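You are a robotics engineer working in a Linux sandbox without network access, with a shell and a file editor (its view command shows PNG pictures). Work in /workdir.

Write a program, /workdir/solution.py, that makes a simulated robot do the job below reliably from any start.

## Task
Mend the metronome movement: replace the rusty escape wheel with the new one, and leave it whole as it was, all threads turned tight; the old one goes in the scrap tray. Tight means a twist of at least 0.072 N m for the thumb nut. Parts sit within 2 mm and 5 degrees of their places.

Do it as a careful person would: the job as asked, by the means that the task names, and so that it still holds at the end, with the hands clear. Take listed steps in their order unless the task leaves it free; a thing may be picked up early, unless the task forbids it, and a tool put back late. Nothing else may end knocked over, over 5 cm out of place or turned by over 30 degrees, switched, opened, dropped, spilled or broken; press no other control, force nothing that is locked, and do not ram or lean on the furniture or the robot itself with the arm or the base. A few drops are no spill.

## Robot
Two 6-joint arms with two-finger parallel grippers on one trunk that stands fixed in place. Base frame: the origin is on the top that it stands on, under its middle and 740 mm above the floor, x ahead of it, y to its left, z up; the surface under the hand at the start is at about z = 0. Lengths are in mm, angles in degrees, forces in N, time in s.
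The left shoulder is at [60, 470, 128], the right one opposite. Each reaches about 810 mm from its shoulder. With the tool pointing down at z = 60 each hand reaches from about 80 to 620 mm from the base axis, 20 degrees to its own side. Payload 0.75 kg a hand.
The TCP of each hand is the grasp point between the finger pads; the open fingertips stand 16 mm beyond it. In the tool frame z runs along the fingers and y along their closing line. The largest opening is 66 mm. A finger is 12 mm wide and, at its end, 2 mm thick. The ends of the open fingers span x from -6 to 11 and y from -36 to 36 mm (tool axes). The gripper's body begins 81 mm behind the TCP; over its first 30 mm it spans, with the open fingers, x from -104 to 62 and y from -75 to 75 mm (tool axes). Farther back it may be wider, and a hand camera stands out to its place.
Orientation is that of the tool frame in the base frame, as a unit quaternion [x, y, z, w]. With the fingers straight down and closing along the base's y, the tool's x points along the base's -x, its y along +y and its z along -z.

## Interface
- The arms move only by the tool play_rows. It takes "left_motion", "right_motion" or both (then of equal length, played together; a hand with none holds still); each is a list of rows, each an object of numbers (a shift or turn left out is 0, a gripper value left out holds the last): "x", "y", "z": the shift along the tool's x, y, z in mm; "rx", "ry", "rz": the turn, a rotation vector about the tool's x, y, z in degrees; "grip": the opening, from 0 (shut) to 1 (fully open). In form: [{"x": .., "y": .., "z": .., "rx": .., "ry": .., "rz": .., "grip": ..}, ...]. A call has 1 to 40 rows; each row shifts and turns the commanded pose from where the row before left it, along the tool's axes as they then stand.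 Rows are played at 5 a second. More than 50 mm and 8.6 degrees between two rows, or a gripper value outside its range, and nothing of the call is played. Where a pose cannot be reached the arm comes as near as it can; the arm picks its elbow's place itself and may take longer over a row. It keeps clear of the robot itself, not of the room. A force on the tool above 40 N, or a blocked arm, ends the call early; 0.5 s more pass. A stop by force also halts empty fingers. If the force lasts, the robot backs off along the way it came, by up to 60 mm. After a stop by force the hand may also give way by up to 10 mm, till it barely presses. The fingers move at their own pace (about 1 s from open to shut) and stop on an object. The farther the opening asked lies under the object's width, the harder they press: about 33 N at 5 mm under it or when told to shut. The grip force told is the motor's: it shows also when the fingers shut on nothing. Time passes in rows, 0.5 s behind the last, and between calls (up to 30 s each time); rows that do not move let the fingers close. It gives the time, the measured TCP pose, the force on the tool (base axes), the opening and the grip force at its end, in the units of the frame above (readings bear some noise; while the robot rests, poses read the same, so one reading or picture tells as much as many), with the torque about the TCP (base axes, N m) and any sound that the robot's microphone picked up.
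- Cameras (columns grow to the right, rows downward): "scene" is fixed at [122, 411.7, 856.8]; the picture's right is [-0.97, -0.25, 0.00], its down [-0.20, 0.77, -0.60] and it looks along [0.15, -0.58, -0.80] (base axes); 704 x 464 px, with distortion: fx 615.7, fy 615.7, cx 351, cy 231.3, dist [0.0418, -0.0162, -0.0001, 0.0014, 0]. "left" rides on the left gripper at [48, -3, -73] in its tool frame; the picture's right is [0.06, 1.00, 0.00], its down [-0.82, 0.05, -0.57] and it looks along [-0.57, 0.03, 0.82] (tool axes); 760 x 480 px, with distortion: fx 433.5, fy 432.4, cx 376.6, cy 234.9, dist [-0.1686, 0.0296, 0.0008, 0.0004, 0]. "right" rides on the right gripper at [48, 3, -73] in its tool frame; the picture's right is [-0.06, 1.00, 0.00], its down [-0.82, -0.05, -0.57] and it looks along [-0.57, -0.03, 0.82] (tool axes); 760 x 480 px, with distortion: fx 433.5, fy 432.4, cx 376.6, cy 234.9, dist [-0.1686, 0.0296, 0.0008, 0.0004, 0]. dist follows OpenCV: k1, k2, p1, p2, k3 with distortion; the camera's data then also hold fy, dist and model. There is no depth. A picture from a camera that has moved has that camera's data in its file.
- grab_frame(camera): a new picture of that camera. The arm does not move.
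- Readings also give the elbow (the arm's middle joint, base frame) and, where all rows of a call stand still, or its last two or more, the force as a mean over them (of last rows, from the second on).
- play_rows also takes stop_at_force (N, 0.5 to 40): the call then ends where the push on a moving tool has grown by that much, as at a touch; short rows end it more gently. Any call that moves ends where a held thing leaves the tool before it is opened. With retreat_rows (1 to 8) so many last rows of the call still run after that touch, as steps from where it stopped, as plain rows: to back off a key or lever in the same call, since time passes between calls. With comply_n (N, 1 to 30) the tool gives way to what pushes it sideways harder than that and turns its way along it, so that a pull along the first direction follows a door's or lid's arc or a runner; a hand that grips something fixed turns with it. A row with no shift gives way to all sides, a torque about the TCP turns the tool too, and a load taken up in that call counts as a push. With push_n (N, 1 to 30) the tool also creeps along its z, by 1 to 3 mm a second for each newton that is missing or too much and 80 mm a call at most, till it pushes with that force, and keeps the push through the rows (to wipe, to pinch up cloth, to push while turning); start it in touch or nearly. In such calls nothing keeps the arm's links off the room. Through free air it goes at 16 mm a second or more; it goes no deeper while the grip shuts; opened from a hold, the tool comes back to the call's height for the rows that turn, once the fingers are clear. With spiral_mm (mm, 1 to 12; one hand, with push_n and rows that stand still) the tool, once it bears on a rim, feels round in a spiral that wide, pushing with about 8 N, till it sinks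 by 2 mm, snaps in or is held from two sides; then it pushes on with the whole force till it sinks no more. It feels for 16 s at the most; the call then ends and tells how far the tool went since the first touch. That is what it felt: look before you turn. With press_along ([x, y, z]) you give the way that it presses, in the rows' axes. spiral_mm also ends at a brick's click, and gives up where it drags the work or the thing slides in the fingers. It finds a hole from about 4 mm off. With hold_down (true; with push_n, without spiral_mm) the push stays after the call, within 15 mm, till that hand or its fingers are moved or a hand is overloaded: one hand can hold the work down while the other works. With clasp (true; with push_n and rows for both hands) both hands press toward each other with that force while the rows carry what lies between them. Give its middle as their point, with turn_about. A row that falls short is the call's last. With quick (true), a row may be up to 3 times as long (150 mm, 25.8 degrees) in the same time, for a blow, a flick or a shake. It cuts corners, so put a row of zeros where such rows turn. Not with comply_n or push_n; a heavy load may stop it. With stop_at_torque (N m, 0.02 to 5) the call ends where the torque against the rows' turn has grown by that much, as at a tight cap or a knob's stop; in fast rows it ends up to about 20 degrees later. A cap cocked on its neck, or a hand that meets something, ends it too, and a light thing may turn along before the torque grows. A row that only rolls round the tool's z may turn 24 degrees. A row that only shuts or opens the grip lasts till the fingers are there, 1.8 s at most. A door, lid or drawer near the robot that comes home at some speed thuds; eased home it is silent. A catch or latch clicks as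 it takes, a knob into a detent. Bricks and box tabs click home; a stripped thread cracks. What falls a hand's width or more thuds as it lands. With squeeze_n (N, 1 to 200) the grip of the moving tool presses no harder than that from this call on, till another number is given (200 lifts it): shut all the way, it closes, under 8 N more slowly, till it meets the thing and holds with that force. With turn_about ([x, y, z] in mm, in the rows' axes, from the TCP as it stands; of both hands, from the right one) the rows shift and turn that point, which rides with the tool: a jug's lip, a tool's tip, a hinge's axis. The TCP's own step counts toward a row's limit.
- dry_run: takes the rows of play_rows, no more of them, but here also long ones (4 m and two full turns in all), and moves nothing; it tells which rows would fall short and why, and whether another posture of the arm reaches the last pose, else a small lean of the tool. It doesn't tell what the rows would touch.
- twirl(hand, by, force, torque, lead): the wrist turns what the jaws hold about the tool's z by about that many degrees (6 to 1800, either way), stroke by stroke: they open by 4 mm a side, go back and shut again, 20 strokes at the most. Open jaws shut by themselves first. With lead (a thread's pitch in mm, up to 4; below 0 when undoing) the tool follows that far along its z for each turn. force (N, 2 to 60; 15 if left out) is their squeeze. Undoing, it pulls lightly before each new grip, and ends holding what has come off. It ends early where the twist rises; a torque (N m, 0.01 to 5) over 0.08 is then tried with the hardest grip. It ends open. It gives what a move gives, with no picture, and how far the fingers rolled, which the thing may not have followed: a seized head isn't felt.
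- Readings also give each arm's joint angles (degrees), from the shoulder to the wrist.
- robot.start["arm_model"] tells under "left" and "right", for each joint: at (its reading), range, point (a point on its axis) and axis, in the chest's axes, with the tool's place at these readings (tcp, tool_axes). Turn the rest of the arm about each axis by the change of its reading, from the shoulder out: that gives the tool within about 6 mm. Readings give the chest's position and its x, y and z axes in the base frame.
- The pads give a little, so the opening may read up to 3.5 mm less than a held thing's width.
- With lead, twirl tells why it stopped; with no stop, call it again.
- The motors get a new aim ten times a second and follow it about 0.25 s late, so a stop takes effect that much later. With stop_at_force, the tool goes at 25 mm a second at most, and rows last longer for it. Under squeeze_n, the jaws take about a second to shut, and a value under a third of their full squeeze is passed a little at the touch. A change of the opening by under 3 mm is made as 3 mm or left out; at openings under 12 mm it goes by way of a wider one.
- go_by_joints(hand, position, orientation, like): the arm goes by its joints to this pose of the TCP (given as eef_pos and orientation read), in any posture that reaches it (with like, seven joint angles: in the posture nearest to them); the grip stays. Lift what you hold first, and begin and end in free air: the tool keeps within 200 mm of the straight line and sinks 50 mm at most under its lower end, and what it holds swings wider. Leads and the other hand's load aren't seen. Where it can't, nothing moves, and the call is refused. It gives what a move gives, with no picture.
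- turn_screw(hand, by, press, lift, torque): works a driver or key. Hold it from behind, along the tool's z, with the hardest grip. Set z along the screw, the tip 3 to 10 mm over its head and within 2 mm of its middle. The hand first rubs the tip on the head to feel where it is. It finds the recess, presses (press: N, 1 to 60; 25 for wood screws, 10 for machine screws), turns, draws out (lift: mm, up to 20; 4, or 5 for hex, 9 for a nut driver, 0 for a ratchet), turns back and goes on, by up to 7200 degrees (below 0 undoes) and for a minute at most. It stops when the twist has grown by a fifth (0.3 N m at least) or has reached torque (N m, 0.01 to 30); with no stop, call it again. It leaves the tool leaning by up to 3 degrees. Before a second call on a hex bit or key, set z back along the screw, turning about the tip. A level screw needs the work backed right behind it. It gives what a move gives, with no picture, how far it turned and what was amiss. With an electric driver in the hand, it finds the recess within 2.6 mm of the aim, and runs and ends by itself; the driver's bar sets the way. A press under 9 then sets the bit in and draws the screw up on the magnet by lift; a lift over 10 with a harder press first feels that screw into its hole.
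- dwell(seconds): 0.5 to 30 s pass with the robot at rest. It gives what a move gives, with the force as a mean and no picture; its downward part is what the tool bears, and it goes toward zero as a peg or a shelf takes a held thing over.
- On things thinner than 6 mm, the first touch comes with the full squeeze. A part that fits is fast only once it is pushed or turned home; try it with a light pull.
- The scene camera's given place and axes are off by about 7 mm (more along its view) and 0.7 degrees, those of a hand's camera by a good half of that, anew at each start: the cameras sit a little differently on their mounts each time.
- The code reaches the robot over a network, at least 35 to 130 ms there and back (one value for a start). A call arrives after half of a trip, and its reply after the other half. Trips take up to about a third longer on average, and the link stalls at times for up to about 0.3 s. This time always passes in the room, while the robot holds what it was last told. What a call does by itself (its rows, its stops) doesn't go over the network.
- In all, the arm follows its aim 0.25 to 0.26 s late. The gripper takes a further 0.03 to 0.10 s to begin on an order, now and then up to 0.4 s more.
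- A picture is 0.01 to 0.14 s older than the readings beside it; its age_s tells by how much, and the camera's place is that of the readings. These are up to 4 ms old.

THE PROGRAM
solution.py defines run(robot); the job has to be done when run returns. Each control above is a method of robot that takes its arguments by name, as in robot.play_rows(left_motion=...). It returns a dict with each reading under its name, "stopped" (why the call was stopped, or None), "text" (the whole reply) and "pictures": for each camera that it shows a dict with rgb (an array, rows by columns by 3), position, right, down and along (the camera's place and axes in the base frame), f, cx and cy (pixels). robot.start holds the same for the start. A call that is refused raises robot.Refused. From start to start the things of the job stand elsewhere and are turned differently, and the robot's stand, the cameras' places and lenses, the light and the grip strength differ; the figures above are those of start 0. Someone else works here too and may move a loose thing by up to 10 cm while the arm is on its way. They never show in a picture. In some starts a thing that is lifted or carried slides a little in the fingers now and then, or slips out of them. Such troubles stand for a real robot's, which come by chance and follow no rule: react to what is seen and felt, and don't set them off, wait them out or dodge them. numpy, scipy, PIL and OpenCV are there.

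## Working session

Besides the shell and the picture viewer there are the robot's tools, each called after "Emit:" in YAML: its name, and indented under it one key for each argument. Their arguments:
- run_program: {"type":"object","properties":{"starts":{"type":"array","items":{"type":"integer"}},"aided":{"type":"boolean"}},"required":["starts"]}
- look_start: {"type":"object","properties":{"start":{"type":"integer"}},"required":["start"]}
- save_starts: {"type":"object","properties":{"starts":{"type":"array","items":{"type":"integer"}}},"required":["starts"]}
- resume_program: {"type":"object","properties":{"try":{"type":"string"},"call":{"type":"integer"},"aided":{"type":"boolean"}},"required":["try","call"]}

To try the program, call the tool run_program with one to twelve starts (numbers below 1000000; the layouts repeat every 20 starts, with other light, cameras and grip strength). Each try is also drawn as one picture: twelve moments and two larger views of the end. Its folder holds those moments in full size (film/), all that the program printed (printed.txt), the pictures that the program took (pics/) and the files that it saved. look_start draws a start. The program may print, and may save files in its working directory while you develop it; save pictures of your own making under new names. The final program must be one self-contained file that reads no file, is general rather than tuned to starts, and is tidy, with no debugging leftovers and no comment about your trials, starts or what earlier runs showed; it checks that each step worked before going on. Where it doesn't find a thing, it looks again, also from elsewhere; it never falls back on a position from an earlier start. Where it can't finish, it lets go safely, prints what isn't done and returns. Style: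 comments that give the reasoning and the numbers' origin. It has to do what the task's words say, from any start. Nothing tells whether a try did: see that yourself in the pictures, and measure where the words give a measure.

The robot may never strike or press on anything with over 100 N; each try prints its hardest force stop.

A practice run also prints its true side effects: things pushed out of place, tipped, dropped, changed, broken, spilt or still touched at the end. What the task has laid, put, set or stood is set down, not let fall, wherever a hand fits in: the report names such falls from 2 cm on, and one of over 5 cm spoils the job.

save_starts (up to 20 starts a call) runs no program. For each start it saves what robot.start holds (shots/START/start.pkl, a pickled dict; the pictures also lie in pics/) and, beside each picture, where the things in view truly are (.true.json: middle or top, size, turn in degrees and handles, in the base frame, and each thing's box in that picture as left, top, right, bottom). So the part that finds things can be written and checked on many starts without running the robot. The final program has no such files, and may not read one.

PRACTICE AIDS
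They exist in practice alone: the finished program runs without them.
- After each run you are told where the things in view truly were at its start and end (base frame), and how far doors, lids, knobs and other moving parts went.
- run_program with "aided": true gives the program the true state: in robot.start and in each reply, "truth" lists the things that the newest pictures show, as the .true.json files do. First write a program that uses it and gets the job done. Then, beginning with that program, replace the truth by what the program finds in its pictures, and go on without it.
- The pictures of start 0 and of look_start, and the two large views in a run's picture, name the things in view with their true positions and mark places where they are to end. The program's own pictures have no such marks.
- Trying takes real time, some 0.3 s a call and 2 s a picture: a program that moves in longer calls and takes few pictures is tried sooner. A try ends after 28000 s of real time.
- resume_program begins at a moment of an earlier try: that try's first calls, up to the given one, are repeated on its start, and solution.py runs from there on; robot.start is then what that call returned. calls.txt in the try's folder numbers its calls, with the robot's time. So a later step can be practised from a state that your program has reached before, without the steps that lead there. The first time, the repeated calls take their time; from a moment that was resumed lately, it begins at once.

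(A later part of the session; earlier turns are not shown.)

```bash
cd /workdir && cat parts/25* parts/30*
```

```text
# --------------------------------------------------------------------------------------
# The things' shapes, measured in close pictures. The movement's frame has its origin on the
# table under the middle of its base, y along its length toward the two nuts that stand side by side.
# --------------------------------------------------------------------------------------

BOARD = 13.0                            # height of the workboard's top
PLATE_FOOT, PLATE_TOP = 58.0, 59.9
NUT_FOOT, NUT_RADIUS, NUT_HEIGHT = 60.0, 7.36, 11.0
STUD_TOP, PIN_TOP = 69.0, 62.0          # of the nuts' studs, and of the pins that the wheels turn on
WHEEL_FOOT, WHEEL_HEIGHT = 33.0, 24.0
TRAY_FLOOR, TRAY_RIM = 4.0, 20.0
STUDS = [(-18.95, -38.84), (-21.0, 38.24), (21.0, 38.24)]
ESCAPE, CENTRE, BARREL = (4.0, -18.78), (-6.03, -3.25), (0.0, 20.3)     # the arbors
KNOB, KNOB_HALF, KNOB_TOP = (13.08, 5.4), 6.75, 74.0
OUTLINE = [(-27, -45.5), (12.3, -45.5), (27, -30.75), (27, 45.5), (-27, 45.5)]


def box(x, y, half_x, half_y):
    return [(x - half_x, y - half_y), (x + half_x, y - half_y), (x + half_x, y + half_y), (x - half_x, y + half_y)]


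def frame_shape():
    shape = Shape((0, 0, 55))
    base = box(0, 0, 41.7, 59.6)
    shape.outline(base, 30, 2.5).solid([(*c, z) for c in base for z in (BOARD, 30)])
    shape.prism(OUTLINE, 30, 32.1, 2)
    for x, y in STUDS:
        shape.cylinder(x, y, 3.7, 32.1, PLATE_FOOT - 0.2).cylinder(x, y, 2, PLATE_FOOT, STUD_TOP - 1.5, ())
    for x, y in (ESCAPE, CENTRE, BARREL):
        shape.cylinder(x, y, 1.5, WHEEL_FOOT, PIN_TOP - 1.2, ())
    shape.cylinder(*CENTRE, 14.1, 46.5, 49.2, (1,)).cylinder(*CENTRE, 3.4, 49.2, 56.9)
    return shape.cylinder(*BARREL, 16, 33, 45.1, (1,)).cylinder(*BARREL, 3.3, 45.1, 56.9)


def wheel_shape():
    """A tube that carries a disc with 24 teeth and 4 windows. Its origin is the middle of its foot."""
    def polar(r, degrees):
        return r * np.cos(np.radians(degrees)), r * np.sin(np.radians(degrees))
    under, top = 18.1, 20.8
    shape = Shape((0, 0, top)).cylinder(0, 0, 3.3, 0, under, (0,)).cylinder(0, 0, 11.4, under, top, ())
    teeth = [polar(r, 15 * k + a) for k in range(24) for r, a in ((11.6, 0.2), (12.4, 2.2), (12.4, 6.8), (11.6, 8.8))]
    shape.outline(teeth, under).outline(teeth, top)
    for window in range(45, 360, 90):
        corners = [polar(5.35, window)] + [polar(9.15, window + a) for a in range(-30, 31, 15)]
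        shape.outline(corners, under, 0.8).outline(corners, top, 0.8)
    return shape.cylinder(0, 0, 4.4, top, WHEEL_HEIGHT).circle(0, 0, 1.6, WHEEL_HEIGHT)


def tray_shape():
    """Its origin is the middle of its underside. Its rounded corners are left out."""
    shape = Shape((0, 0, TRAY_RIM)).solid([(*c, z) for c in box(0, 0, 47, 37) for z in (0, TRAY_FLOOR)])
    for side in (-1, 1):
        for wall in (box(48.5 * side, 0, 0.9, 38), box(0, 38.5 * side, 48, 0.9)):
            shape.solid([(*c, z) for c in wall for z in (0.5, TRAY_RIM - 1.3)])
        for x, y, z in ((49.8, 39.8, 0.5), (49.8, 39.8, 19.3), (47.2, 37.2, 19.3), (47, 37, TRAY_FLOOR)):
            shape.line((side * x, -33, z), (side * x, 33, z), 2.5).line((-43, side * y, z), (43, side * y, z), 2.5)
    return shape


def plate_shape():
    """Its origin is on its underside."""
    top, knob = PLATE_TOP - PLATE_FOOT, KNOB_TOP - PLATE_FOOT
    shape = Shape((0, 0, top)).prism(OUTLINE, 0, top).prism(box(*KNOB, KNOB_HALF, KNOB_HALF), top, knob)
    shape.outline([(9.61, -35.53), (20.88, -25.7), (20.88, -7.77), (9.61, -7.77)], top)
    for x, y in (ESCAPE, CENTRE, BARREL):
        shape.circle(x, y, 2.15, top)
    return shape.circle(*KNOB, 2, knob + 0.2)


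def nut_shape():
    """A knurled head on a collar. Its origin is the middle of its underside."""
    shape = Shape((0, 0, NUT_HEIGHT)).cylinder(0, 0, 4.6, 0, 3, (0,)).cylinder(0, 0, NUT_RADIUS, 3, NUT_HEIGHT)
    return shape.circle(0, 0, 2.06, 0).circle(0, 0, 2.06, NUT_HEIGHT)


def finger_shape(width):
    """The fingers' outlines as their own camera sees them, in the tool's frame."""
    shape = Shape((0, 0, 16))
    for side, flare in ((-1, 15.4), (1, 16.8)):
        def at(x, y, z):
            return x, side * (width / 2 + y), z
        shape.line(at(8.7, 1.65, 16), at(14.7, flare, -15)).line(at(-1.2, -0.15, 16), at(-19.9, 5.2, -35))
        shape.line(at(8.7, -0.15, 16), at(-1.2, -0.15, 16), 0.5).line(at(8.7, 0.05, 16), at(8.7, 1.45, 16), 0.3)
    return shape


def finger_solids(width):
    shape = Shape()
    for side in (-1, 1):
        shape.solid([(x, side * (width / 2 + y), z) for x, y, z in (
            (9.2, -0.4, 16.5), (-1.7, -0.4, 16.5), (9.2, 2.2, 16.5), (-1.7, 2.2, 16.5),
            (25, 3, -60), (25, 42, -60), (-30, 7, -60), (-30, 42, -60))])
    return shape


def hand_points(width):
    """Points on the fingers' outer edges, and on the camera and the gripper's body."""
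    edges = [np.linspace((x0, side * (width / 2 + 1.7), 16), (x1, side * (width / 2 + 25), -35), 12)
             for side in (-1, 1) for x0, x1 in ((8.7, 18.6), (3.7, 0), (-1.2, -20))]
    bulk = [(x, y, -55) for x in (-25, 0, 25, 45, 70) for y in (-25, 0, 25)]
    bulk += [(x, y, -81) for x in np.linspace(-104, 62, 8) for y in range(-75, 76, 25)]
    return np.vstack(edges), np.array(bulk, float)


FRAME, PLATE, NUT, WHEEL, TRAY = frame_shape(), plate_shape(), nut_shape(), wheel_shape(), tray_shape()


# --------------------------------------------------------------------------------------
# The arm: its geometry, its friction, and where it truly is.
# --------------------------------------------------------------------------------------

OPENING = 66.0                          # mm between the open fingers
TIP = 16.0                              # mm from the TCP to the fingertips
PAD = np.array([3.0, 0.0, 12.0])        # the middle of the pads' ends, which hold the small parts
DOWN = np.diag([-1.0, 1.0, -1.0])       # fingers down, closing along y


def hand(point, yaw, pitch=0.0):
    """The tool pointing down. At yaw 0 its camera is on the near side, and it closes along y; a
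    pitch about that line raises the camera's side."""
    return pose(rotation((0, 0, yaw)) @ rotation((0, pitch, 0)) @ DOWN, point)


def tilt(T):
    return angle_between(T[:3, 2], UP)


class Trouble(Exception):
    """A step did not work."""


class Chain:
    """Kinematics of one arm in the base frame, from the start's arm model."""

    JOINTS = [0, 1, 3, 4, 5, 6]         # the third of the seven readings belongs to no joint

    def __init__(self, model, chest):
        self.at, self.range, points, axes = (
            np.array(model[key], float)[self.JOINTS] for key in ("at", "range", "point", "axis"))
        self.points, self.axes = points + chest, unit(axes)
        self.end = pose(Rotation.from_matrix(np.transpose(model["tool_axes"])).as_matrix(),
                        np.add(model["tcp"], chest))

    def links(self, q):
        """A point on each joint's axis, the axes, and the tool's pose."""
        T, points, axes = np.eye(4), [], []
        for R, p, a in zip(rotation(self.axes * (q - self.at)[:, None]), self.points, self.axes):
            points.append(carry(T, p))
            axes.append(T[:3, :3] @ a)
            T = T @ pose(R, p - R @ p)
        return np.array(points), np.array(axes), T @ self.end

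    def tool(self, q):
        return self.links(q)[2]

    def gap(self, q, goal):
        """The way from the tool to the goal, and the Jacobian, in mm and degrees."""
        points, axes, T = self.links(q)
        J = np.c_[np.radians(np.cross(axes, T[:3, 3] - points)), axes].T
        return offset(goal @ inverse(T), T[:3, 3]), J

    def solve(self, goal, q):
        for _ in range(30):
            miss, J = self.gap(q, goal)
            if np.abs(miss).max() < 1e-3:
                return q
            step = np.linalg.lstsq(J, miss, rcond=None)[0]
            q = q + step * min(1, 20 / np.abs(step).max())
        return None

    def joints(self, coarse, tool):
        """The joint angles are told to 0.1 degrees, a millimetre at the tool; the told pose
        refines them. Each reading is weighed by its rounding and noise."""
        miss, J = self.gap(coarse, tool)
        scatter = np.repeat([0.07, 0.05], 3)
        A = np.vstack([J / scatter[:, None], np.eye(6) / 0.03])
        return coarse + np.linalg.lstsq(A, np.r_[miss / scatter, np.zeros(6)], rcond=None)[0]

    def sag(self, q):
        """Degrees by which the wrist's two joints bend, unread, under the hand's weight."""
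        points, axes, T = self.links(q)
        weights = [(4.4, (points[4] + points[5]) / 2), (6.9, carry(T, (-8, 0, -85)))]     # N, mm
        torque = sum(np.cross(centre - points[4], -weight * UP) for weight, centre in weights) / 1000
        return (axes @ torque) * (0, 0, 0, 0.5, 0.33, 0)                                  # degrees per N m


class Friction:
    """A joint stays put while its aim is within a band about it, but for a slow creep toward the
    aim. Every moving call scatters the aims by about a millimetre at the tool, so a joint that
    slips lands coarsely, while one that only creeps can be steered finely. The middle and width
    of each band are learnt from every free move by a Kalman filter."""

    CREEP = np.array([12.0, 25.0, 13.0, 10.0, 9.0, 15.0])           # s, time constants
    BAND = np.array([0.16, 0.8, 0.6, 0.3, 0.35, 0.3])               # degrees, usual half widths
    SCATTER = np.array([0.06, 0.15, 0.2, 0.13, 0.17, 0.16])         # degrees, of the aims

    def __init__(self):
        self.middle, self.band = np.zeros(6), self.BAND.copy()
        self.cov = np.array([np.diag([0.3, 0.25 * b]) ** 2 for b in self.BAND])

    def doubt(self, degrees):
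        self.cov[:, 0, 0] += np.square(degrees)

    def follow(self, q, aims, middle, band):
        for aim in aims:
            pull = aim - middle - q
            held = np.clip(pull, -band, band)
            q = q + pull - held + held * 0.2 / self.CREEP            # a row lasts 0.2 s
        return q

    def learn(self, before, aims, after):
        aims = list(aims) + [aims[-1]] * 3                          # the pause behind the last row
        travel = np.abs(np.diff([before] + aims, axis=0)).sum(axis=0).max()
        self.doubt(self.SCATTER * (0.1 + 0.1 * np.sqrt(travel)))
        expected, *others = (self.follow(before, aims, self.middle + a, self.band + b)
                             for a, b in ((0, 0), (0.05, 0), (0, 0.05)))
        H = np.transpose([(other - expected) / 0.05 for other in others])
        spread = np.einsum("jab,jb->ja", self.cov, H)
        shaken = min(travel / 10, 1)
        total = np.sum(H * spread, axis=1) + self.SCATTER ** 2 * (H[:, 0] ** 2 + shaken ** 2) + 0.015 ** 2
        surprise = np.clip(after - expected, -2.5 * np.sqrt(total), 2.5 * np.sqrt(total))
        gain = spread / total[:, None]
        self.middle = self.middle + gain[:, 0] * surprise
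        self.band = np.clip(self.band + gain[:, 1] * surprise, 0.5 * self.BAND, 1.6 * self.BAND)
        self.cov = self.cov - gain[:, :, None] * spread[:, None, :]


class Calibration:
    """Where the hand, its camera and the movement truly are: an iterated Kalman filter on the
    joints' zero errors, the camera's seat, the base's height and tilt, the movement's place (it
    stands loose on the board), the front plate's play on its studs, and a small rest that holds
    only near the present posture. The priors are the errors that the robot's description gives."""

    JOINTS, SEAT, BASE, PLACE, PLAY, REST = np.s_[0:6, 6:12, 12:15, 15:18, 18:21, 21:27]
    REST_SIGMA = np.array([0.3, 0.3, 0.4, 0.12, 0.12, 0.1])
    PIVOT = np.array([0.0, 0.0, TIP])

    def __init__(self, chain, camera):
        self.chain, self.camera = chain, camera
        self.x = np.zeros(27)
        self.cov = np.diag(np.r_[0.01, 0.8, 0.8, 3, 1.5, 3.5, 4, 4, 5, 0.4, 0.5, 0.3,
                                 1.5, 0.05, 0.05, 20, 20, 6, 0.1, 0.1, 0.1, self.REST_SIGMA] ** 2)
        self.last = None

    def base(self, x=None):
        return nudge(np.r_[0, 0, (self.x if x is None else x)[self.BASE], 0])

    def place(self, x=None, which=PLACE):
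        east, north, yaw = (self.x if x is None else x)[which]
        return shift(east, north) @ spin(yaw)

    def jolt(self, mm, degrees, which=PLACE):
        """The movement, or the plate on it, may have slid by about this much."""
        self.cov[which, which] += np.diag([mm, mm, degrees]) ** 2

    def tool(self, q, x=None):
        x = self.x if x is None else x
        T = self.base(x) @ self.chain.tool(q + x[self.JOINTS] + self.chain.sag(q))
        return nudge(x[self.REST], carry(T, self.PIVOT)) @ T

    def mount(self, x=None):
        return nudge((self.x if x is None else x)[self.SEAT], self.PIVOT) @ self.camera

    def eye(self, q, x=None):
        return self.tool(q, x) @ self.mount(x)

    def solve(self, goal, q):
        """The joint readings at which the tool is truly at the goal, or None."""
        goal = inverse(nudge(self.x[self.REST], carry(goal, self.PIVOT)) @ self.base()) @ goal
        q = self.chain.solve(goal, q)
        return None if q is None else q - self.x[self.JOINTS] - self.chain.sag(q)

    def moved(self, q):
        """The rest is forgotten over some 60 mm or 60 degrees."""
        T = self.chain.tool(q)
        if self.last is not None:
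            keep = np.ones_like(self.x)
            keep[self.REST] = np.exp(-(norm(offset(inverse(self.last) @ T)) / 60) ** 2)
            self.x = self.x * keep
            self.cov = self.cov * np.outer(keep, keep)
            self.cov[self.REST, self.REST] += np.diag(self.REST_SIGMA ** 2 * (1 - keep[-1] ** 2))
        self.last = T

    def slopes(self, miss, x):
        here = miss(x)
        return here, np.transpose([(here - miss(x + 0.01 * e)) / 0.01 for e in np.eye(len(x))])

    def spread(self, expected, pivot):
        """The standard deviations of an upright shape's expected pose in the camera, as refine takes them."""
        back = inverse(expected(self.x))
        H = self.slopes(lambda x: offset(back @ expected(x), pivot), self.x)[1]
        return by_kind(np.sqrt(np.diag(H @ self.cov @ H.T)))

    def learn(self, expected, fit, pivot, floor):
        """Takes in a fit of a shape whose pose in the camera should be expected(x). No fit is
        trusted beyond floor (mm and degrees), as the wire models are not perfect."""
        noise = np.linalg.inv(fit.info + 1e-4 * np.eye(6)) + np.diag(np.square(floor))
        x = self.x
        for _ in range(3):
            miss, H = self.slopes(lambda x: offset(inverse(expected(x)) @ fit.T, pivot), x)
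            gain = self.cov @ H.T @ np.linalg.inv(H @ self.cov @ H.T + noise)
            x = self.x + gain @ (miss + H @ (x - self.x))
        self.x, self.cov = x, self.cov - gain @ H @ self.cov


class Arm:
    """One arm. Poses are those of the true tool, in the base frame as this arm reckons it."""

    def __init__(self, robot, side):
        self.robot, self.side = robot, side
        self.chain = Chain(robot.start["arm_model"][side], robot.start["chest position"])
        self.friction = Friction()
        self.seated = self.trained = False      # whether its camera's seat, and all else, is calibrated
        self.read(robot.start)
        self.command = self.reading
        # The two arms are mirror images. A roll counts anticlockwise from above, like a yaw.
        self.sense = -np.sign(self.chain.axes[5] @ self.chain.end[:3, 2])
        shot = robot.start["pictures"][side]
        axes = Rotation.from_matrix(np.transpose([shot["right"], shot["down"], shot["along"]]))
        self.calibration = Calibration(self.chain, inverse(self.reading) @ pose(axes.as_matrix(), shot["position"]))

    def read(self, reply):
        def value(name):
            return reply[f"{self.side}_{name}"]
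        self.reading = pose(Rotation.from_quat(value("orientation")).as_matrix(), value("eef_pos"))
        self.q = self.chain.joints(np.array(value("joint angles"))[Chain.JOINTS], self.reading)
        self.width = value("grip_width")
        self.reply = reply

    @property
    def tool(self):
        return self.calibration.tool(self.q)

    @property
    def eye(self):
        return self.calibration.eye(self.q)

    @property
    def roll(self):
        return self.sense * self.q[5]

    @property
    def place(self):
        return self.calibration.place()

    def solve(self, goal, margin=10):
        """The usual posture (elbow up, wrist not flipped) for a goal, or None if it is out of reach."""
        local = inverse(self.calibration.base()) @ goal
        way = local[:3, 3] - 200 * local[:3, 2] - self.chain.points[0]       # shoulder to wrist
        now = self.chain.points[4] - self.chain.points[0]
        turn = wrap(heading(way) - heading(now)) * self.chain.axes[0, 2]
        q = np.array([self.chain.at[0] + turn, 20, 80, 0, 80, 0])
        q[5] = -self.sense * heading((inverse(self.chain.tool(q)) @ local)[:2, 0])
        q = self.calibration.solve(goal, q)
        if q is None:
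            return None
        q[5] = wrap(q[5])
        # A straight elbow cannot be steered, and a straight wrist would spin about.
        inside = np.all((q > self.chain.range[:, 0] + margin) & (q < self.chain.range[:, 1] - margin))
        return q if inside and q[2] > 2.7 * margin and q[4] > 12 + margin else None

    def bearing(self, point):
        return heading(point - self.chain.points[0])

    def spare(self, point):
        """mm by which the arm could stretch farther, with the upright hand's TCP at the point."""
        _, shoulder, elbow, _, wrist, _ = self.chain.points
        goal = point + norm(self.chain.end[:3, 3] - wrist) * UP
        return norm(elbow - shoulder) + norm(wrist - elbow) - norm(goal - shoulder)

    def yaw_for(self, point, roll):
        """The upright hand's yaw at the point when the last joint stands at this roll."""
        q = self.solve(hand(point, self.bearing(point)), margin=2)
        if q is None:
            raise Trouble("a place is out of reach")
        return self.bearing(point) + roll - self.sense * q[5]

    def leaned(self, goal, pivot, outward, sideways=0.0):
        """The goal, leaned about the pivot so that the fingers point away from the shoulder."""
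        return nudge(np.r_[0, 0, 0, rotation((0, 0, self.bearing(pivot))) @ (sideways, -outward, 0)], pivot) @ goal

    def within_reach(self, goal, pivot=None):
        """The goal, leaned outward about the pivot as little as the arm's reach allows, or None."""
        pivot = goal[:3, 3] if pivot is None else pivot
        options = (self.leaned(goal, pivot, lean) for lean in range(0, 31, 3))
        return next((T for T in options if self.solve(T) is not None), None)

    def toward(self, goal, **options):
        """Moves to the goal, leaning if it must."""
        goal = self.within_reach(goal)
        if goal is None:
            raise Trouble("a place is out of reach")
        self.move(goal, **options)

    def viewing(self, point, height, turn=0.0, back=0.2):
        """A pose at this height from which the camera sees the point, or None. The camera looks
        forward by 35 degrees, so the hand stays back by a share of its height."""
        goal = hand((*point[:2], height), self.bearing(point) + turn) @ shift(back * (height - point[2]))
        return self.within_reach(goal, point)

    def rows(self, aims):
        """One row for each aim (joint angles)."""
        rows = []
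        for aim in aims:
            T = self.chain.tool(aim)
            step = offset(inverse(self.command) @ T)
            if np.abs(step).max() < 0.06:       # the robot takes so small a row for standing still
                step = np.zeros(6)
            rows.append(dict(zip(("x", "y", "z", "rx", "ry", "rz"), step.tolist())))
            self.command = self.command @ nudge(step)
        return rows

    def send(self, rows, **options):
        """Plays the rows; False if they ended at a torque that was asked for."""
        try:
            self.read(self.robot.play_rows(**{f"{self.side}_motion": rows}, **options))
        except self.robot.Refused as refusal:
            self.command = self.reading
            raise Trouble(f"a move was refused: {refusal}")
        stopped = self.reply["stopped"]
        log("play", self.side, len(rows), "t", self.reply["t"], "pos", self.tool[:3, 3], "w", self.width, odd(self.reply))
        if stopped or "commanded pose is now" in self.reply["text"]:
            self.command = self.reading
            self.friction.doubt(0.4)
        if stopped and "torque grew" not in stopped:
            raise Trouble(stopped)
        return not stopped

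    def open(self, width):
        self.send([{"grip": float(min(width / OPENING, 1))}])

    def shut(self, newtons):
        self.send([{"grip": 0.0}], squeeze_n=newtons)

    def play(self, aims, width=None, free=True, **options):
        """free: nothing is touched on the way, so that the move tells about the friction."""
        for first in range(0, len(aims), 40):
            before, part = self.q, aims[first:first + 40]
            rows = self.rows(part)
            if width is not None:
                rows[0]["grip"] = float(min(width / OPENING, 1))
            if not self.send(rows, **options):
                return False
            if free:
                self.friction.learn(before, part, self.q)
        return True

    def line(self, goal, speed):
        """Joint angles, row by row, along a straight line to the goal, easing in and out."""
        end, start = self.solve(goal, margin=2), self.tool
        if end is None:
            raise Trouble("a place is out of reach")
        # The easing's top speed is 1.5 times its mean; a row may turn by 8.6 degrees.
        turn = (end - self.q) @ self.chain.links((self.q + end) / 2)[1]
        count = int(np.ceil(1.5 * max(norm(goal[:3, 3] - start[:3, 3]) / speed * 5, norm(turn) / 6))) + 1
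        path = []
        for s in np.arange(1, count + 1) / count:
            s = s * s * (3 - 2 * s)
            q = self.q + s * (end - self.q)
            between = pose(self.calibration.tool(q)[:3, :3], (1 - s) * start[:3, 3] + s * goal[:3, 3])
            straight = self.calibration.solve(between, q)
            path.append(q if straight is None else straight)
        return path

    def move(self, goal, speed=120, width=None, **options):
        """A straight move at up to speed mm/s. Each joint's aim leads by its band, and ends in
        the band's middle, so that the arm then stands still."""
        path = self.line(goal, speed)
        way = np.clip((path[-1] - self.q) / (0.3 * self.friction.band), -1, 1)
        steps = np.diff([self.q] + path, axis=0)
        leads = [np.where(np.abs(step) > 0.02, np.sign(step), way) for step in steps]
        for k in range(1, len(leads)):
            leads[k] = np.where(np.abs(steps[k]) > 0.02, leads[k], leads[k - 1])
        aims = [q + self.friction.middle + lead * self.friction.band for q, lead in zip(path, leads)]
        return self.play(aims + aims[-1:] + [path[-1] + self.friction.middle], width, **options)

    def miss(self, goal, point):
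        """How far a point of the tool is from its goal, and the turn that is missing."""
        return offset(goal @ inverse(self.tool), carry(self.tool, point))

    def levers(self, q, point):
        """mm that a point of the tool moves for each joint's degree."""
        points, axes, T = self.chain.links(q)
        return np.radians(np.cross(axes, carry(T, point) - points)).T

    def settle(self, goal, across=0.4, along=0.8, point=(0, 0, TIP), tries=24):
        """Small pushes until a point of the tool is within these bounds of its goal. The wrist's
        joints only stick or jump, so they are pushed only when well off, and the three big
        joints make up for them. Each call ends at rest, so any may be the last."""
        end = self.calibration.solve(goal, self.q)
        friction, nearest = self.friction, np.inf
        for count in range(tries):
            miss = self.miss(goal, point)
            nearest = min(nearest, max(norm(miss[:2]) - across, abs(miss[2]) - along))
            if count == 8 and nearest > 1.8:
                raise Trouble("something is in the hand's way")
            slack = 1 + max(count - 6, 0) / 10
            if end is None or (norm(miss[:2]) < across * slack and abs(miss[2]) < along * slack
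                               and norm(miss[3:]) < (0.45 + across / 2) * slack):
                break
            step = end - self.q
            step[3:] *= np.abs(step[3:]) > 0.25 + across / 4
            J = self.levers(self.q, point)
            step[:3] = np.linalg.solve(J[:, :3], miss[:3] - J[:, 3:] @ step[3:])
            # A short push overshoots by about as much as it exceeds the band.
            lead = 0.8 * friction.band * np.clip(step / (0.06, 0.12, 0.15, 0.1, 0.1, 0.1), -1, 1) + 0.6 * step
            self.play([self.q + friction.middle + lead] * 2 + [self.q + friction.middle + step])
        log("settle", count, miss)

    def raised(self, goal, mm):
        """The goal, raised by the shoulder's joint alone."""
        q = self.calibration.solve(goal, self.q)
        q[1] += mm / self.levers(q, (0, 0, TIP))[2, 1]
        return self.calibration.tool(q)

    def sink(self, height, press=2.0):
        """Lowers the TCP to this height with the shoulder's joint alone, which strays least. False
        if something holds it up although the aim lies press mm deeper than friction asks; pressing
        harder would make the elbow give way, and the tool slide outward."""
        friction, start, extra = self.friction, self.q.copy(), 0.0
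        per_mm = np.eye(6)[1] / -self.levers(start, (0, 0, TIP))[2, 1]
        while True:
            left, before = self.tool[2, 3] - height, self.tool[2, 3]
            if left < 0.5 or extra > press:
                return left < 0.5
            here = np.where(per_mm != 0, self.q, start) + friction.middle
            lead = np.sign(per_mm) * friction.band + extra * per_mm
            ramp = [here + lead + s * min(left, 4) * per_mm for s in (0.25, 0.5, 0.75, 1, 1)]
            self.play(ramp + [here + min(left, 4) * per_mm], free=False)
            log("sink", left, extra, before - self.tool[2, 3])
            sunk = before - self.tool[2, 3]
            if sunk < (0.6 * min(left, 4) if extra < press else 0.4):
                extra += 2.0

    def twist(self, centre, roll, pace=22, press=0.0, **options):
        """Turns the last joint to this roll, by pace degrees a row. The wrist keeps the pads' middle,
        which lies off that joint's axis, on the upright line through centre; press is in degrees of
        the shoulder. False if a torque ended it."""
        friction, q, aims = self.friction, self.q.copy(), []
        J = self.levers(q, PAD)[:2, 3:5]
        bias = friction.middle + (0, press, 0, 0, 0, 0)
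        for q[5] in np.linspace(q[5], self.sense * roll, int(abs(roll - self.roll) / pace) + 3)[1:]:
            step = np.linalg.solve(J, (centre - carry(self.calibration.tool(q), PAD))[:2])
            q[3:5] += step
            aims.append(q + bias + np.r_[0, 0, 0, 0.5 * friction.band[3:5] * np.clip(step / 0.1, -1, 1), 0])
        return self.play(aims + [q + bias], quick=pace > 8, **options)

    def look(self, blockers=()):
        self.calibration.moved(self.q)
        shot = self.robot.grab_frame(camera=self.side)["pictures"][self.side]
        if not self.seated:
            self.find_fingers(Picture(shot, self.eye))
        return Picture(shot, self.eye, [(finger_solids(self.width), self.tool), *blockers])

    def find_fingers(self, picture):
        """Calibrates the camera's seat, which may be 15 mm off, on the fingers that it sees."""
        fingers, calibration = finger_shape(self.width), self.calibration
        fit = best(locate([picture], fingers, self.tool @ shift(z=z), (4, 5, 0.5, 0.3), 16)
                   for z in range(-18, 19, 3))
        log("seat", fit.share)
        if fit.share > 0.8:
            calibration.learn(lambda x: picture.eye @ inverse(calibration.mount(x)), fit, fingers.pivot,
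                              (0.05, 0.05, 0.2, 0.2, 0.2, 0.2))
            self.seated = True
```

```bash
cd /workdir && cat parts/40*; sed -n 1,260p parts/50*
```

```text
# --------------------------------------------------------------------------------------
# Finding things: colour suggests places, and the wire model decides.
# --------------------------------------------------------------------------------------

CELL = 2.0                              # mm
# The ground that is searched: from the trunk's foot to as far ahead as the hands reach.
GROUND = np.stack(np.meshgrid(np.arange(100, 500, CELL), np.arange(-450, 450, CELL), BOARD, indexing="ij"), -1)[:, :, 0]


def blurred(image, sigma):
    return cv2.GaussianBlur(np.float32(image), (0, 0), sigma)


def tints(picture):
    """Log green, log red over green and log green over blue. The last two hardly change with the
    light: board 0 and 0.1, wood 0.15 and 0.3, brass 0.25 and 0.8, tray 1 and 0.1, rust 0.4 and 0.35."""
    red, green, blue = np.moveaxis(blurred(picture.log, 1.0), 2, 0)
    return green, red - green, green - blue


def brass(picture):
    """Where it mirrors a lamp, brass is as bright as the camera can tell."""
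    _, redness, yellowness = tints(picture)
    return (yellowness > 0.52) & (redness < 0.48) | (picture.rgb[..., :2].min(axis=2) > 235)


def red(picture):
    _, redness, yellowness = tints(picture)
    return (redness > 0.7) & (yellowness < 0.3)


def rust(picture):
    """The wooden case is as brown as rust, so patches wider than the wheel (65 px from close by) are left out."""
    light, redness, yellowness = tints(picture)
    brown = (np.abs(redness - 0.48) < 0.24) & (np.abs(yellowness - 0.38) < 0.2) & (light < np.median(light))
    wide = cv2.erode(cv2.dilate(np.uint8(brown), np.ones((3, 3))), np.ones((61, 61)), borderValue=0)
    return brown & (cv2.dilate(wide, np.ones((101, 101))) == 0)


def knurled(picture):
    """The nuts are as grey as the board, but have edges that run all ways."""
    xx, xy, yy = (blurred(v, 4.0) for v in picture.tensor)
    return (xx + yy) / 2 - np.hypot((xx - yy) / 2, xy) > (0.6 * picture.EDGE) ** 2


def from_above(picture, image):
    """The image laid on the ground, and which cells the picture shows from within half a metre."""
    points = GROUND.reshape(-1, 3)
    shown = np.linalg.norm(points - picture.eye[:3, 3], axis=1) < 500
    shown[shown] = picture.shows(points[shown])
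    shown = cv2.erode(np.uint8(shown).reshape(GROUND.shape[:2]), np.ones((7, 7))) > 0
    return picture.sample(np.float32(image), picture.project(points).reshape(*shown.shape, 2)), shown


def bare_board(picture):
    """Which cells are seen as bare board, and which as something else. The board is the smooth,
    light, greenish grey that fills most of any view near the movement."""
    gx, gy = (cv2.Sobel(blurred(picture.log.mean(axis=2), 1.2), cv2.CV_32F, *d) / 8 for d in ((1, 0), (0, 1)))
    cells, shown = from_above(picture, np.dstack([*tints(picture), cv2.dilate(np.hypot(gx, gy), np.ones((3, 3)))]))
    grey = shown & (cells[..., 1] < 0.09) & (cells[..., 2] < 0.25)
    if grey.sum() < 500:
        return grey & False, grey & False
    usual = np.median(cells[grey], axis=0)
    tint = np.linalg.norm(cv2.medianBlur(cells, 3)[..., 1:3] - usual[1:3], axis=2)
    bare = (tint < 0.1) & (np.abs(cells[..., 0] - usual[0]) < 0.7) & (cells[..., 3] < 0.015 + 1.5 * usual[3])
    return shown & bare, shown & ~bare


class Thing:
    """Something to look for. cue marks the pixels that may show it, share is the least part of its
    edges that must be found, tilts are the ways in which it can lie, and turns the turns about its
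    axis that look different."""

    def __init__(self, name, shape, cue, radius, share, turns, tilts=(0,)):
        self.name, self.shape, self.cue, self.radius = name, shape, cue, radius
        self.share, self.turns, self.tilts = share, turns, tilts
        self.pose = None

    @property
    def middle(self):
        return carry(self.pose, self.shape.pivot)

    def suspects(self, picture):
        """Points on the ground behind patches of the thing's colour and size, the likeliest first."""
        cells, shown = from_above(picture, picture.mask(self.cue))
        size = self.radius / CELL
        patch = blurred(cells * shown, 0.6 * size) - blurred(cells * shown, 1.5 * size)
        peaks = (patch > 0.13) & (patch == cv2.dilate(patch, np.ones((int(2 * size) | 1,) * 2)))
        return GROUND[peaks][np.argsort(-patch[peaks])]

    def coloured(self, pictures, T):
        """The part of the shape's edge points at which the pictures have the thing's colour."""
        values = [picture.mask(self.cue)[v, u] for picture in pictures
                  for u, v in picture.visible(self.shape, T)[1].round().astype(int)]
        return np.sum(values) / max(len(values), 1)

    def credible(self, pictures, fit):
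        """Enough of it is in view, it is not under the table, and it has its colour."""
        return (fit.shown > 0.2 * len(self.shape.points) * len(pictures) and self.shape.lowest(fit.T) > -5
                and self.coloured(pictures, fit.T) > 0.6)

    def guesses(self, picture, point, tilt, ground):
        """Poses at rest at this ground height, in the picture's line of sight to the point."""
        for turn in self.turns if tilt == 0 else range(0, 360, 20):
            T = spin(turn) @ pose(rotation((0, tilt, 0)))
            T[2, 3] = ground - self.shape.lowest(T)
            middle = carry(T, self.shape.pivot)
            yield shift(*(picture.ground(picture.project(point[None]), middle[2])[0] - middle)) @ T

    def recognise(self, pictures, point, grounds, tilt, sigma, mm):
        """The best fit within about mm of the point. The first picture sifts the guesses."""
        first = pictures[0]
        starts = [start for ground in grounds for guess in self.guesses(first, point, tilt, ground)
                  for start in first.slides(self.shape, guess, mm, 3)]
        fits = [refine([first], self.shape, T, sigma, (5, 3)) for T in starts if self.coloured([first], T) > 0.35]
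        fits = [refine(pictures, self.shape, fit.T, sigma) for fit in sorted(fits, key=lambda fit: -fit.score)[:12]]
        fit = best([fit for fit in fits if self.credible(pictures, fit)] + [NO_FIT])
        if tilt and fit.shown:
            fit = best(refine(pictures, self.shape, fit.T @ spin(turn), sigma) for turn in self.turns)
        return fit

    def aslant(self, pictures, T, sigma):
        """The best fit of a flat thing that rests on something else, from a poor fit T that has it level."""
        first, middle = pictures[0], carry(T, self.shape.pivot)
        starts = [shift(*first.ground(first.project(middle[None]), height)[0] - middle)
                  @ nudge(np.r_[0, 0, 0, rotation((0, 0, way)) @ (lean, 0, 0)], middle) @ T @ spin(turn)
                  for height in range(20, 81, 12) for way in range(0, 360, 45) for lean in (10, 26) for turn in (0, 180)]
        fits = [refine([first], self.shape, start, sigma, (14, 9, 6, 3)) for start in starts]
        fits = [refine(pictures, self.shape, fit.T, sigma, (12, 9, 7, 5, 4, 3, 2, 2))
                for fit in sorted(fits, key=lambda fit: -fit.score)[:12]]
        return best([fit for fit in fits if self.credible(pictures, fit)] + [NO_FIT])


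# --------------------------------------------------------------------------------------
# The bench: what is where, and how a hand gets about, looks, picks up and puts down.
# --------------------------------------------------------------------------------------

TRAVEL = 122.0      # TCP height at which the fingertips clear the metronome's case, the tallest thing
HOVER = 105.0       # the highest that the TCP must stand upright over the movement
UPRIGHT = 12.0      # degrees within which a part counts as standing; a wheel tips at 11


class Part(Thing):
    """A part that comes out of the movement. home is its place there, and tip the height of the pin
    that it goes on. The pads hold it at its point grip, across width, with squeeze; over the
    movement the hand has one of the yaws."""

    def __init__(self, *thing, home, tip, grip, width, squeeze, yaws, fitted=True):
        super().__init__(*thing)
        self.home, self.tip, self.grip = np.array(home, float), tip, np.array(grip, float)
        self.width, self.squeeze, self.yaws = width, squeeze, yaws
        self.round = len(self.tilts) > 1
        # While it is on its pin: how far above its home it sits, and how it is turned.
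        self.fitted, self.lift, self.turn = fitted, 0.0, 0.0
        self.failed = []                    # the tool's poses in picks that failed

    def grasp(self, yaw, pitch=0.0, lean=(0, 0, 0)):
        """The tool's pose that holds it, with the fingertips 2 mm clear of what it lies on. lean is a
        rotation vector that turns the hand about the grip."""
        point = carry(self.pose, self.grip)
        tool = nudge(np.r_[0, 0, 0, lean], point) @ hand(point, yaw, pitch) @ shift(*-PAD)
        lowest = carry(tool, hand_points(self.width)[0])[:, 2].min()
        return shift(z=max(self.shape.lowest(self.pose) + 2 - lowest, 0)) @ tool


class Bench:
    """The things, the arm that is at work, and what it holds."""

    def __init__(self, robot):
        self.robot = robot
        self.arms = [Arm(robot, side) for side in ("left", "right")]
        self.held = self.hold = None            # the held part, and its pose in the tool's frame
        # The nuts are gripped clear of the plate, the wheels by their rims at the one yaw (and its
        # opposite) that leaves the fingers room, and the plate by its square knob.
        self.nuts = [Part(f"thumb nut {k + 1}", NUT, knurled, 9, 0.56, [0], (0, 90, 180), home=(*stud, NUT_FOOT),
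                          tip=STUD_TOP, grip=(0, 0, 8), width=14.5, squeeze=15, yaws=range(0, 360, 15))
                     for k, stud in enumerate(STUDS)]
        self.plate = Part("the front plate", PLATE, brass, 38, 0.6, range(0, 360, 12), home=(0, 0, PLATE_FOOT),
                          tip=STUD_TOP, grip=(*KNOB, 9), width=13.5, squeeze=30, yaws=(0, 180, 90, -90))
        self.old, self.new = (
            Part(name, WHEEL, cue, 12, 0.53, np.arange(0, 90, 7.5), (0, 66, 160), home=(*ESCAPE, WHEEL_FOOT), tip=PIN_TOP,
                 grip=(0, 0, 19), width=23, squeeze=20, yaws=(-65, 115), fitted=cue is rust)
            for name, cue in (("the rusty wheel", rust), ("the new wheel", brass)))
        self.parts = [*self.nuts, self.plate, self.old, self.new]
        self.tray = Thing("the scrap tray", TRAY, red, 48, 0.55, range(0, 180, 12))
        self.movement = Thing("the movement", FRAME, brass, 45, 0.58, range(0, 360, 12))
        self.around = (self.arms[0].tool[:3, 3] + self.arms[1].tool[:3, 3]) / 2 * (1, 1, 0)

    # ---- Getting about

    def clear(self):
        """The TCP height for going across. A held part, which may slip, is carried just high enough
        to clear the nuts and the plate's knob."""
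        if not self.held:
            return TRAVEL
        tool = self.arm.tool
        return KNOB_TOP + 7 + tool[2, 3] - self.held.shape.lowest(tool @ self.hold)

    def travel(self, goal, width=None):
        """Up, across and down to the goal."""
        arm, clear = self.arm, self.clear()
        if goal is None:
            raise Trouble("a place is out of reach")
        self.rise()
        if goal[2, 3] < clear - 6:
            arm.toward(shift(z=clear - goal[2, 3]) @ goal, speed=200, width=width)
        arm.move(goal, 120 if goal[2, 3] < clear - 6 else 200, width)

    def rise(self):
        arm, clear = self.arm, self.clear()
        if arm.tool[2, 3] < clear - (3 if self.held else 10):
            arm.toward(shift(z=clear - arm.tool[2, 3]) @ arm.tool)

    def park(self):
        """High and to its own side, out of the other arm's way and view."""
        self.travel(hand((300, np.copysign(330, self.arm.chain.points[0, 1]), 250), 0), OPENING)

    def use(self, arm):
        """Changes arms. Each reckons places a little differently; the movement ties the two together."""
        if arm is not self.arm:
            self.park()
            known, self.arm = self.movement.pose, arm
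            self.find_movement()
            for thing in (self.tray, *self.parts):
                if thing.pose is not None and known is not None:
                    thing.pose = arm.place @ inverse(known) @ thing.pose

    def arm_for(self, *needs):
        """The arm that best meets all the needs, else the one that best meets the first. A need is a
        point, and the mm by which the upright hand may fall short of it and lean instead. With 6 mm
        to spare the elbow is bent enough for fine moves."""
        def spare(arm, needs):
            return min(min(arm.spare(point) + slack for point, slack in needs), 40)
        able = [arm for arm in self.arms if spare(arm, needs) > 6]
        return max(able or self.arms, key=lambda arm: spare(arm, needs if able else needs[:1]) + 15 * (arm is self.arm))

    def seat(self, part, x=None):
        """A fitted part's pose in the movement."""
        play = self.arm.calibration.place(x, Calibration.PLAY) if part is self.plate else np.eye(4)
        return play @ shift(*part.home + part.lift * UP) @ spin(part.turn)

    def assembly(self, *without):
        """The shape of the movement as it now is."""
        shape = FRAME
        for part in self.parts:
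            if part.fitted:
                part.pose = self.arm.place @ self.seat(part)
                if part not in without:
                    shape = shape.joined(part.shape, self.seat(part))
        return shape

    def things(self, but=None):
        """The shapes and poses of all that is known to stand about."""
        self.movement.shape = self.assembly(but)
        loose = [part for part in self.parts if not part.fitted and part is not self.held]
        return [(thing.shape, thing.pose) for thing in [self.movement, self.tray, *loose]
                if thing is not but and thing.pose is not None]

    def roomiest(self, options, part):
        """Of (cost, tool pose) the reachable pose that leaves the hand most room, up to 10 mm."""
        things = self.things(part)
        fingers, bulk = hand_points(part.width + 9)
        scored = []
        for cost, goal in options:
            q = None if goal is None else self.arm.solve(goal)
            if q is not None:
                room = min(min(shape.distance(carry(inverse(T) @ goal, fingers)),
                               shape.hull.distance(carry(inverse(T) @ goal, bulk)) - 4) for shape, T in things)
                room = min(room, carry(goal, bulk)[:, 2].min() - BOARD, 10)
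                if room > -1:
                    scored.append((room - cost - abs(q[5]) / 90, room, goal))
        if not scored:
            raise Trouble(f"the hand cannot get at {part.name}")
        log("roomiest", part.name, len(scored), max(scored, key=lambda option: option[0])[:2])
        return max(scored, key=lambda option: option[0])[2]

    # ---- Looking

    def look(self, target=None, tag="m"):
        """A picture for finding the target; the held part is measured in it on the way."""
        picture = self.arm.look()
        snap(self, picture, tag)
        if self.held:
            self.check_hold(picture)
            picture.blockers.append((self.held.shape, self.held.pose))
        picture.blockers += self.things(target)
        return picture

    def tour(self, target, centre):
        """Pictures from 200 mm up of the ground about the centre, in widening rings, and then again
        from another side."""
        for turn in (0, 55):
            for radius, count in ((0, 1), (110, 5), (230, 9)):
                ring = [centre + rotation((0, 0, turn + 360 * k / count)) @ (radius, 0, 0) for k in range(count)]
                for point in sorted(ring, key=self.arm.spare, reverse=True):
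                    view = self.arm.viewing(np.r_[np.clip(point[0], 190, 430), point[1], BOARD], 200, turn, 0.55)
                    if view is not None and 130 < point[0] < 490:
                        self.travel(view, None if self.held else OPENING)
                        yield self.look(target, "tour")

    def find_movement(self):
        """Finds the movement from above, and at the first time calibrates the arm on it."""
        arm, movement = self.arm, self.movement
        movement.pose = None
        for picture in self.tour(movement, self.around):
            for point in movement.suspects(picture)[:3] if arm.seated else ():
                fit = movement.recognise([picture], point, [BOARD], 0, (20, 15, 4, 8), 40)
                log("movement?", point, fit.share, fit.shown, fit.T[:3, 3])
                if fit.share > movement.share and fit.shown > 300:
                    arm.calibration.x[Calibration.PLACE] = *fit.T[:2, 3], heading(fit.T[:3, 0])
                    arm.calibration.jolt(20, 6)
                    self.learn(picture, fit, NO_FIT)
                    return self.overlook(2 if arm.trained else 5)
        raise Trouble("the movement is not to be seen")

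    def overlook(self, count):
        """Close looks at the movement. Different rolls and leans tell the joints' errors apart."""
        arm = self.arm
        views = [(150, 20, 0, 0), (120, 110, 0, 0), (120, -70, 0, 0), (125, 0, 18, -8), (115, 50, 0, 12)]
        for height, turn, outward, sideways in views[:count]:
            middle = self.movement.middle
            view = hand((*middle[:2], height), arm.bearing(middle) + turn) @ shift(0.15 * (height - middle[2]))
            self.travel(arm.within_reach(arm.leaned(view, middle, outward, sideways), middle))
            self.sight()
        arm.trained = True

    def expected(self, picture):
        """The movement's pose, as the picture would have it under a calibration x."""
        calibration, q, eye = self.arm.calibration, self.arm.q, picture.eye
        return lambda x: eye @ inverse(calibration.eye(q, x)) @ calibration.place(x)

    def learn(self, picture, frame, plate):
        """Takes in the fits of the frame and of the plate on it."""
        calibration, expected = self.arm.calibration, self.expected(picture)
        floor = (0.08, 0.08, 0.2, 0.12, 0.12, 0.06)
        calibration.learn(expected, frame, FRAME.pivot, floor)
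        if plate.shown:
            calibration.learn(lambda x: expected(x) @ self.seat(self.plate, x), plate, PLATE.pivot, floor)
        self.movement.pose = self.arm.place
        self.around = self.movement.middle
        picture.eye = self.arm.eye

    def sight(self, part=None):
        """Looks at the movement, and so learns where the hand truly is beside it. A part in it
        whose height is in doubt is left out of the model and then measured."""
        arm = self.arm
        picture = self.look(self.movement)
        shape, T, others = self.assembly(part), arm.place, picture.blockers
        picture.blockers = blockers = others + ([(part.shape, part.pose)] if part else [])
        sigma = np.maximum(2 * arm.calibration.spread(self.expected(picture), shape.pivot), (1, 1, 0.5, 0.5))
        fit = locate([picture], shape, T, sigma, 2 * sigma[:2].max())
        if fit.share < 0.62 and fit.shown > 80:
            fit = best([fit] + [locate([picture], shape, T @ nudge((0, 0, z, 0, 0, turn), shape.pivot),
                                       np.maximum(sigma, (8, 2, 1, 4)), 25)
                                for z in (-sigma[1], sigma[1]) for turn in (-6, 0, 6)])
        moved = by_kind(offset(inverse(T) @ fit.T, shape.pivot))
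        log("sight", fit.share, fit.shown, "sigma", sigma, "moved", moved, "play", arm.calibration.x[Calibration.PLAY])
        if fit.shown > 80:
            if fit.share < 0.5:
                self.movement.pose = None
                raise Trouble("the movement is not where it was")
            if np.any(moved > 1.5 * sigma):
                arm.calibration.jolt(moved[0], moved[3])
            plate = NO_FIT
            if self.plate.fitted and part is not self.plate:
                frame, lid = self.assembly(part, self.plate), fit.T @ self.seat(self.plate)
                picture.blockers = blockers + [(frame, fit.T)]
                plate = refine([picture], PLATE, lid, (1, 1, 0.5, 1), (4, 3, 2, 2))
                picture.blockers = blockers + [(PLATE, lid)]
                fit = refine([picture], frame, fit.T, (1, 1, 0.5, 1), (4, 3, 2, 2))
            self.learn(picture, fit, plate)
        picture.blockers = others
        if part:
            self.gauge(picture, part)
        self.assembly()

    def gauge(self, picture, part):
        """Measures how high a part sits on its pin. One picture cannot tell height from distance, so
        the part is taken to be on the pin's axis, but for some leeway across the view."""
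        T = self.arm.place @ self.seat(part)
        across = unit(picture.eye[:3, 0] * (1, 1, 0))
        sigma = (0.5, 3, 1, 1) if part is self.plate else (0.15, 3, 0.1, 3)
        fit = best(refine([picture], part.shape, shift(*aside * across + z * UP) @ T @ spin(turn), sigma, (4, 3, 2, 2))
                   for z in (-2, 0, 2) for aside in (-0.7, 0, 0.7) for turn in (part.turns if part.round else [0]))
        log("gauge", part.name, fit.share, fit.shown, offset(inverse(self.arm.place @ shift(*part.home)) @ fit.T))
        if fit.share < 0.45:
            part.pose, part.fitted = T, False
            raise Trouble(f"{part.name} is not on its pin")
        part.lift += (inverse(T) @ fit.T)[2, 3]
        if part.round:
```

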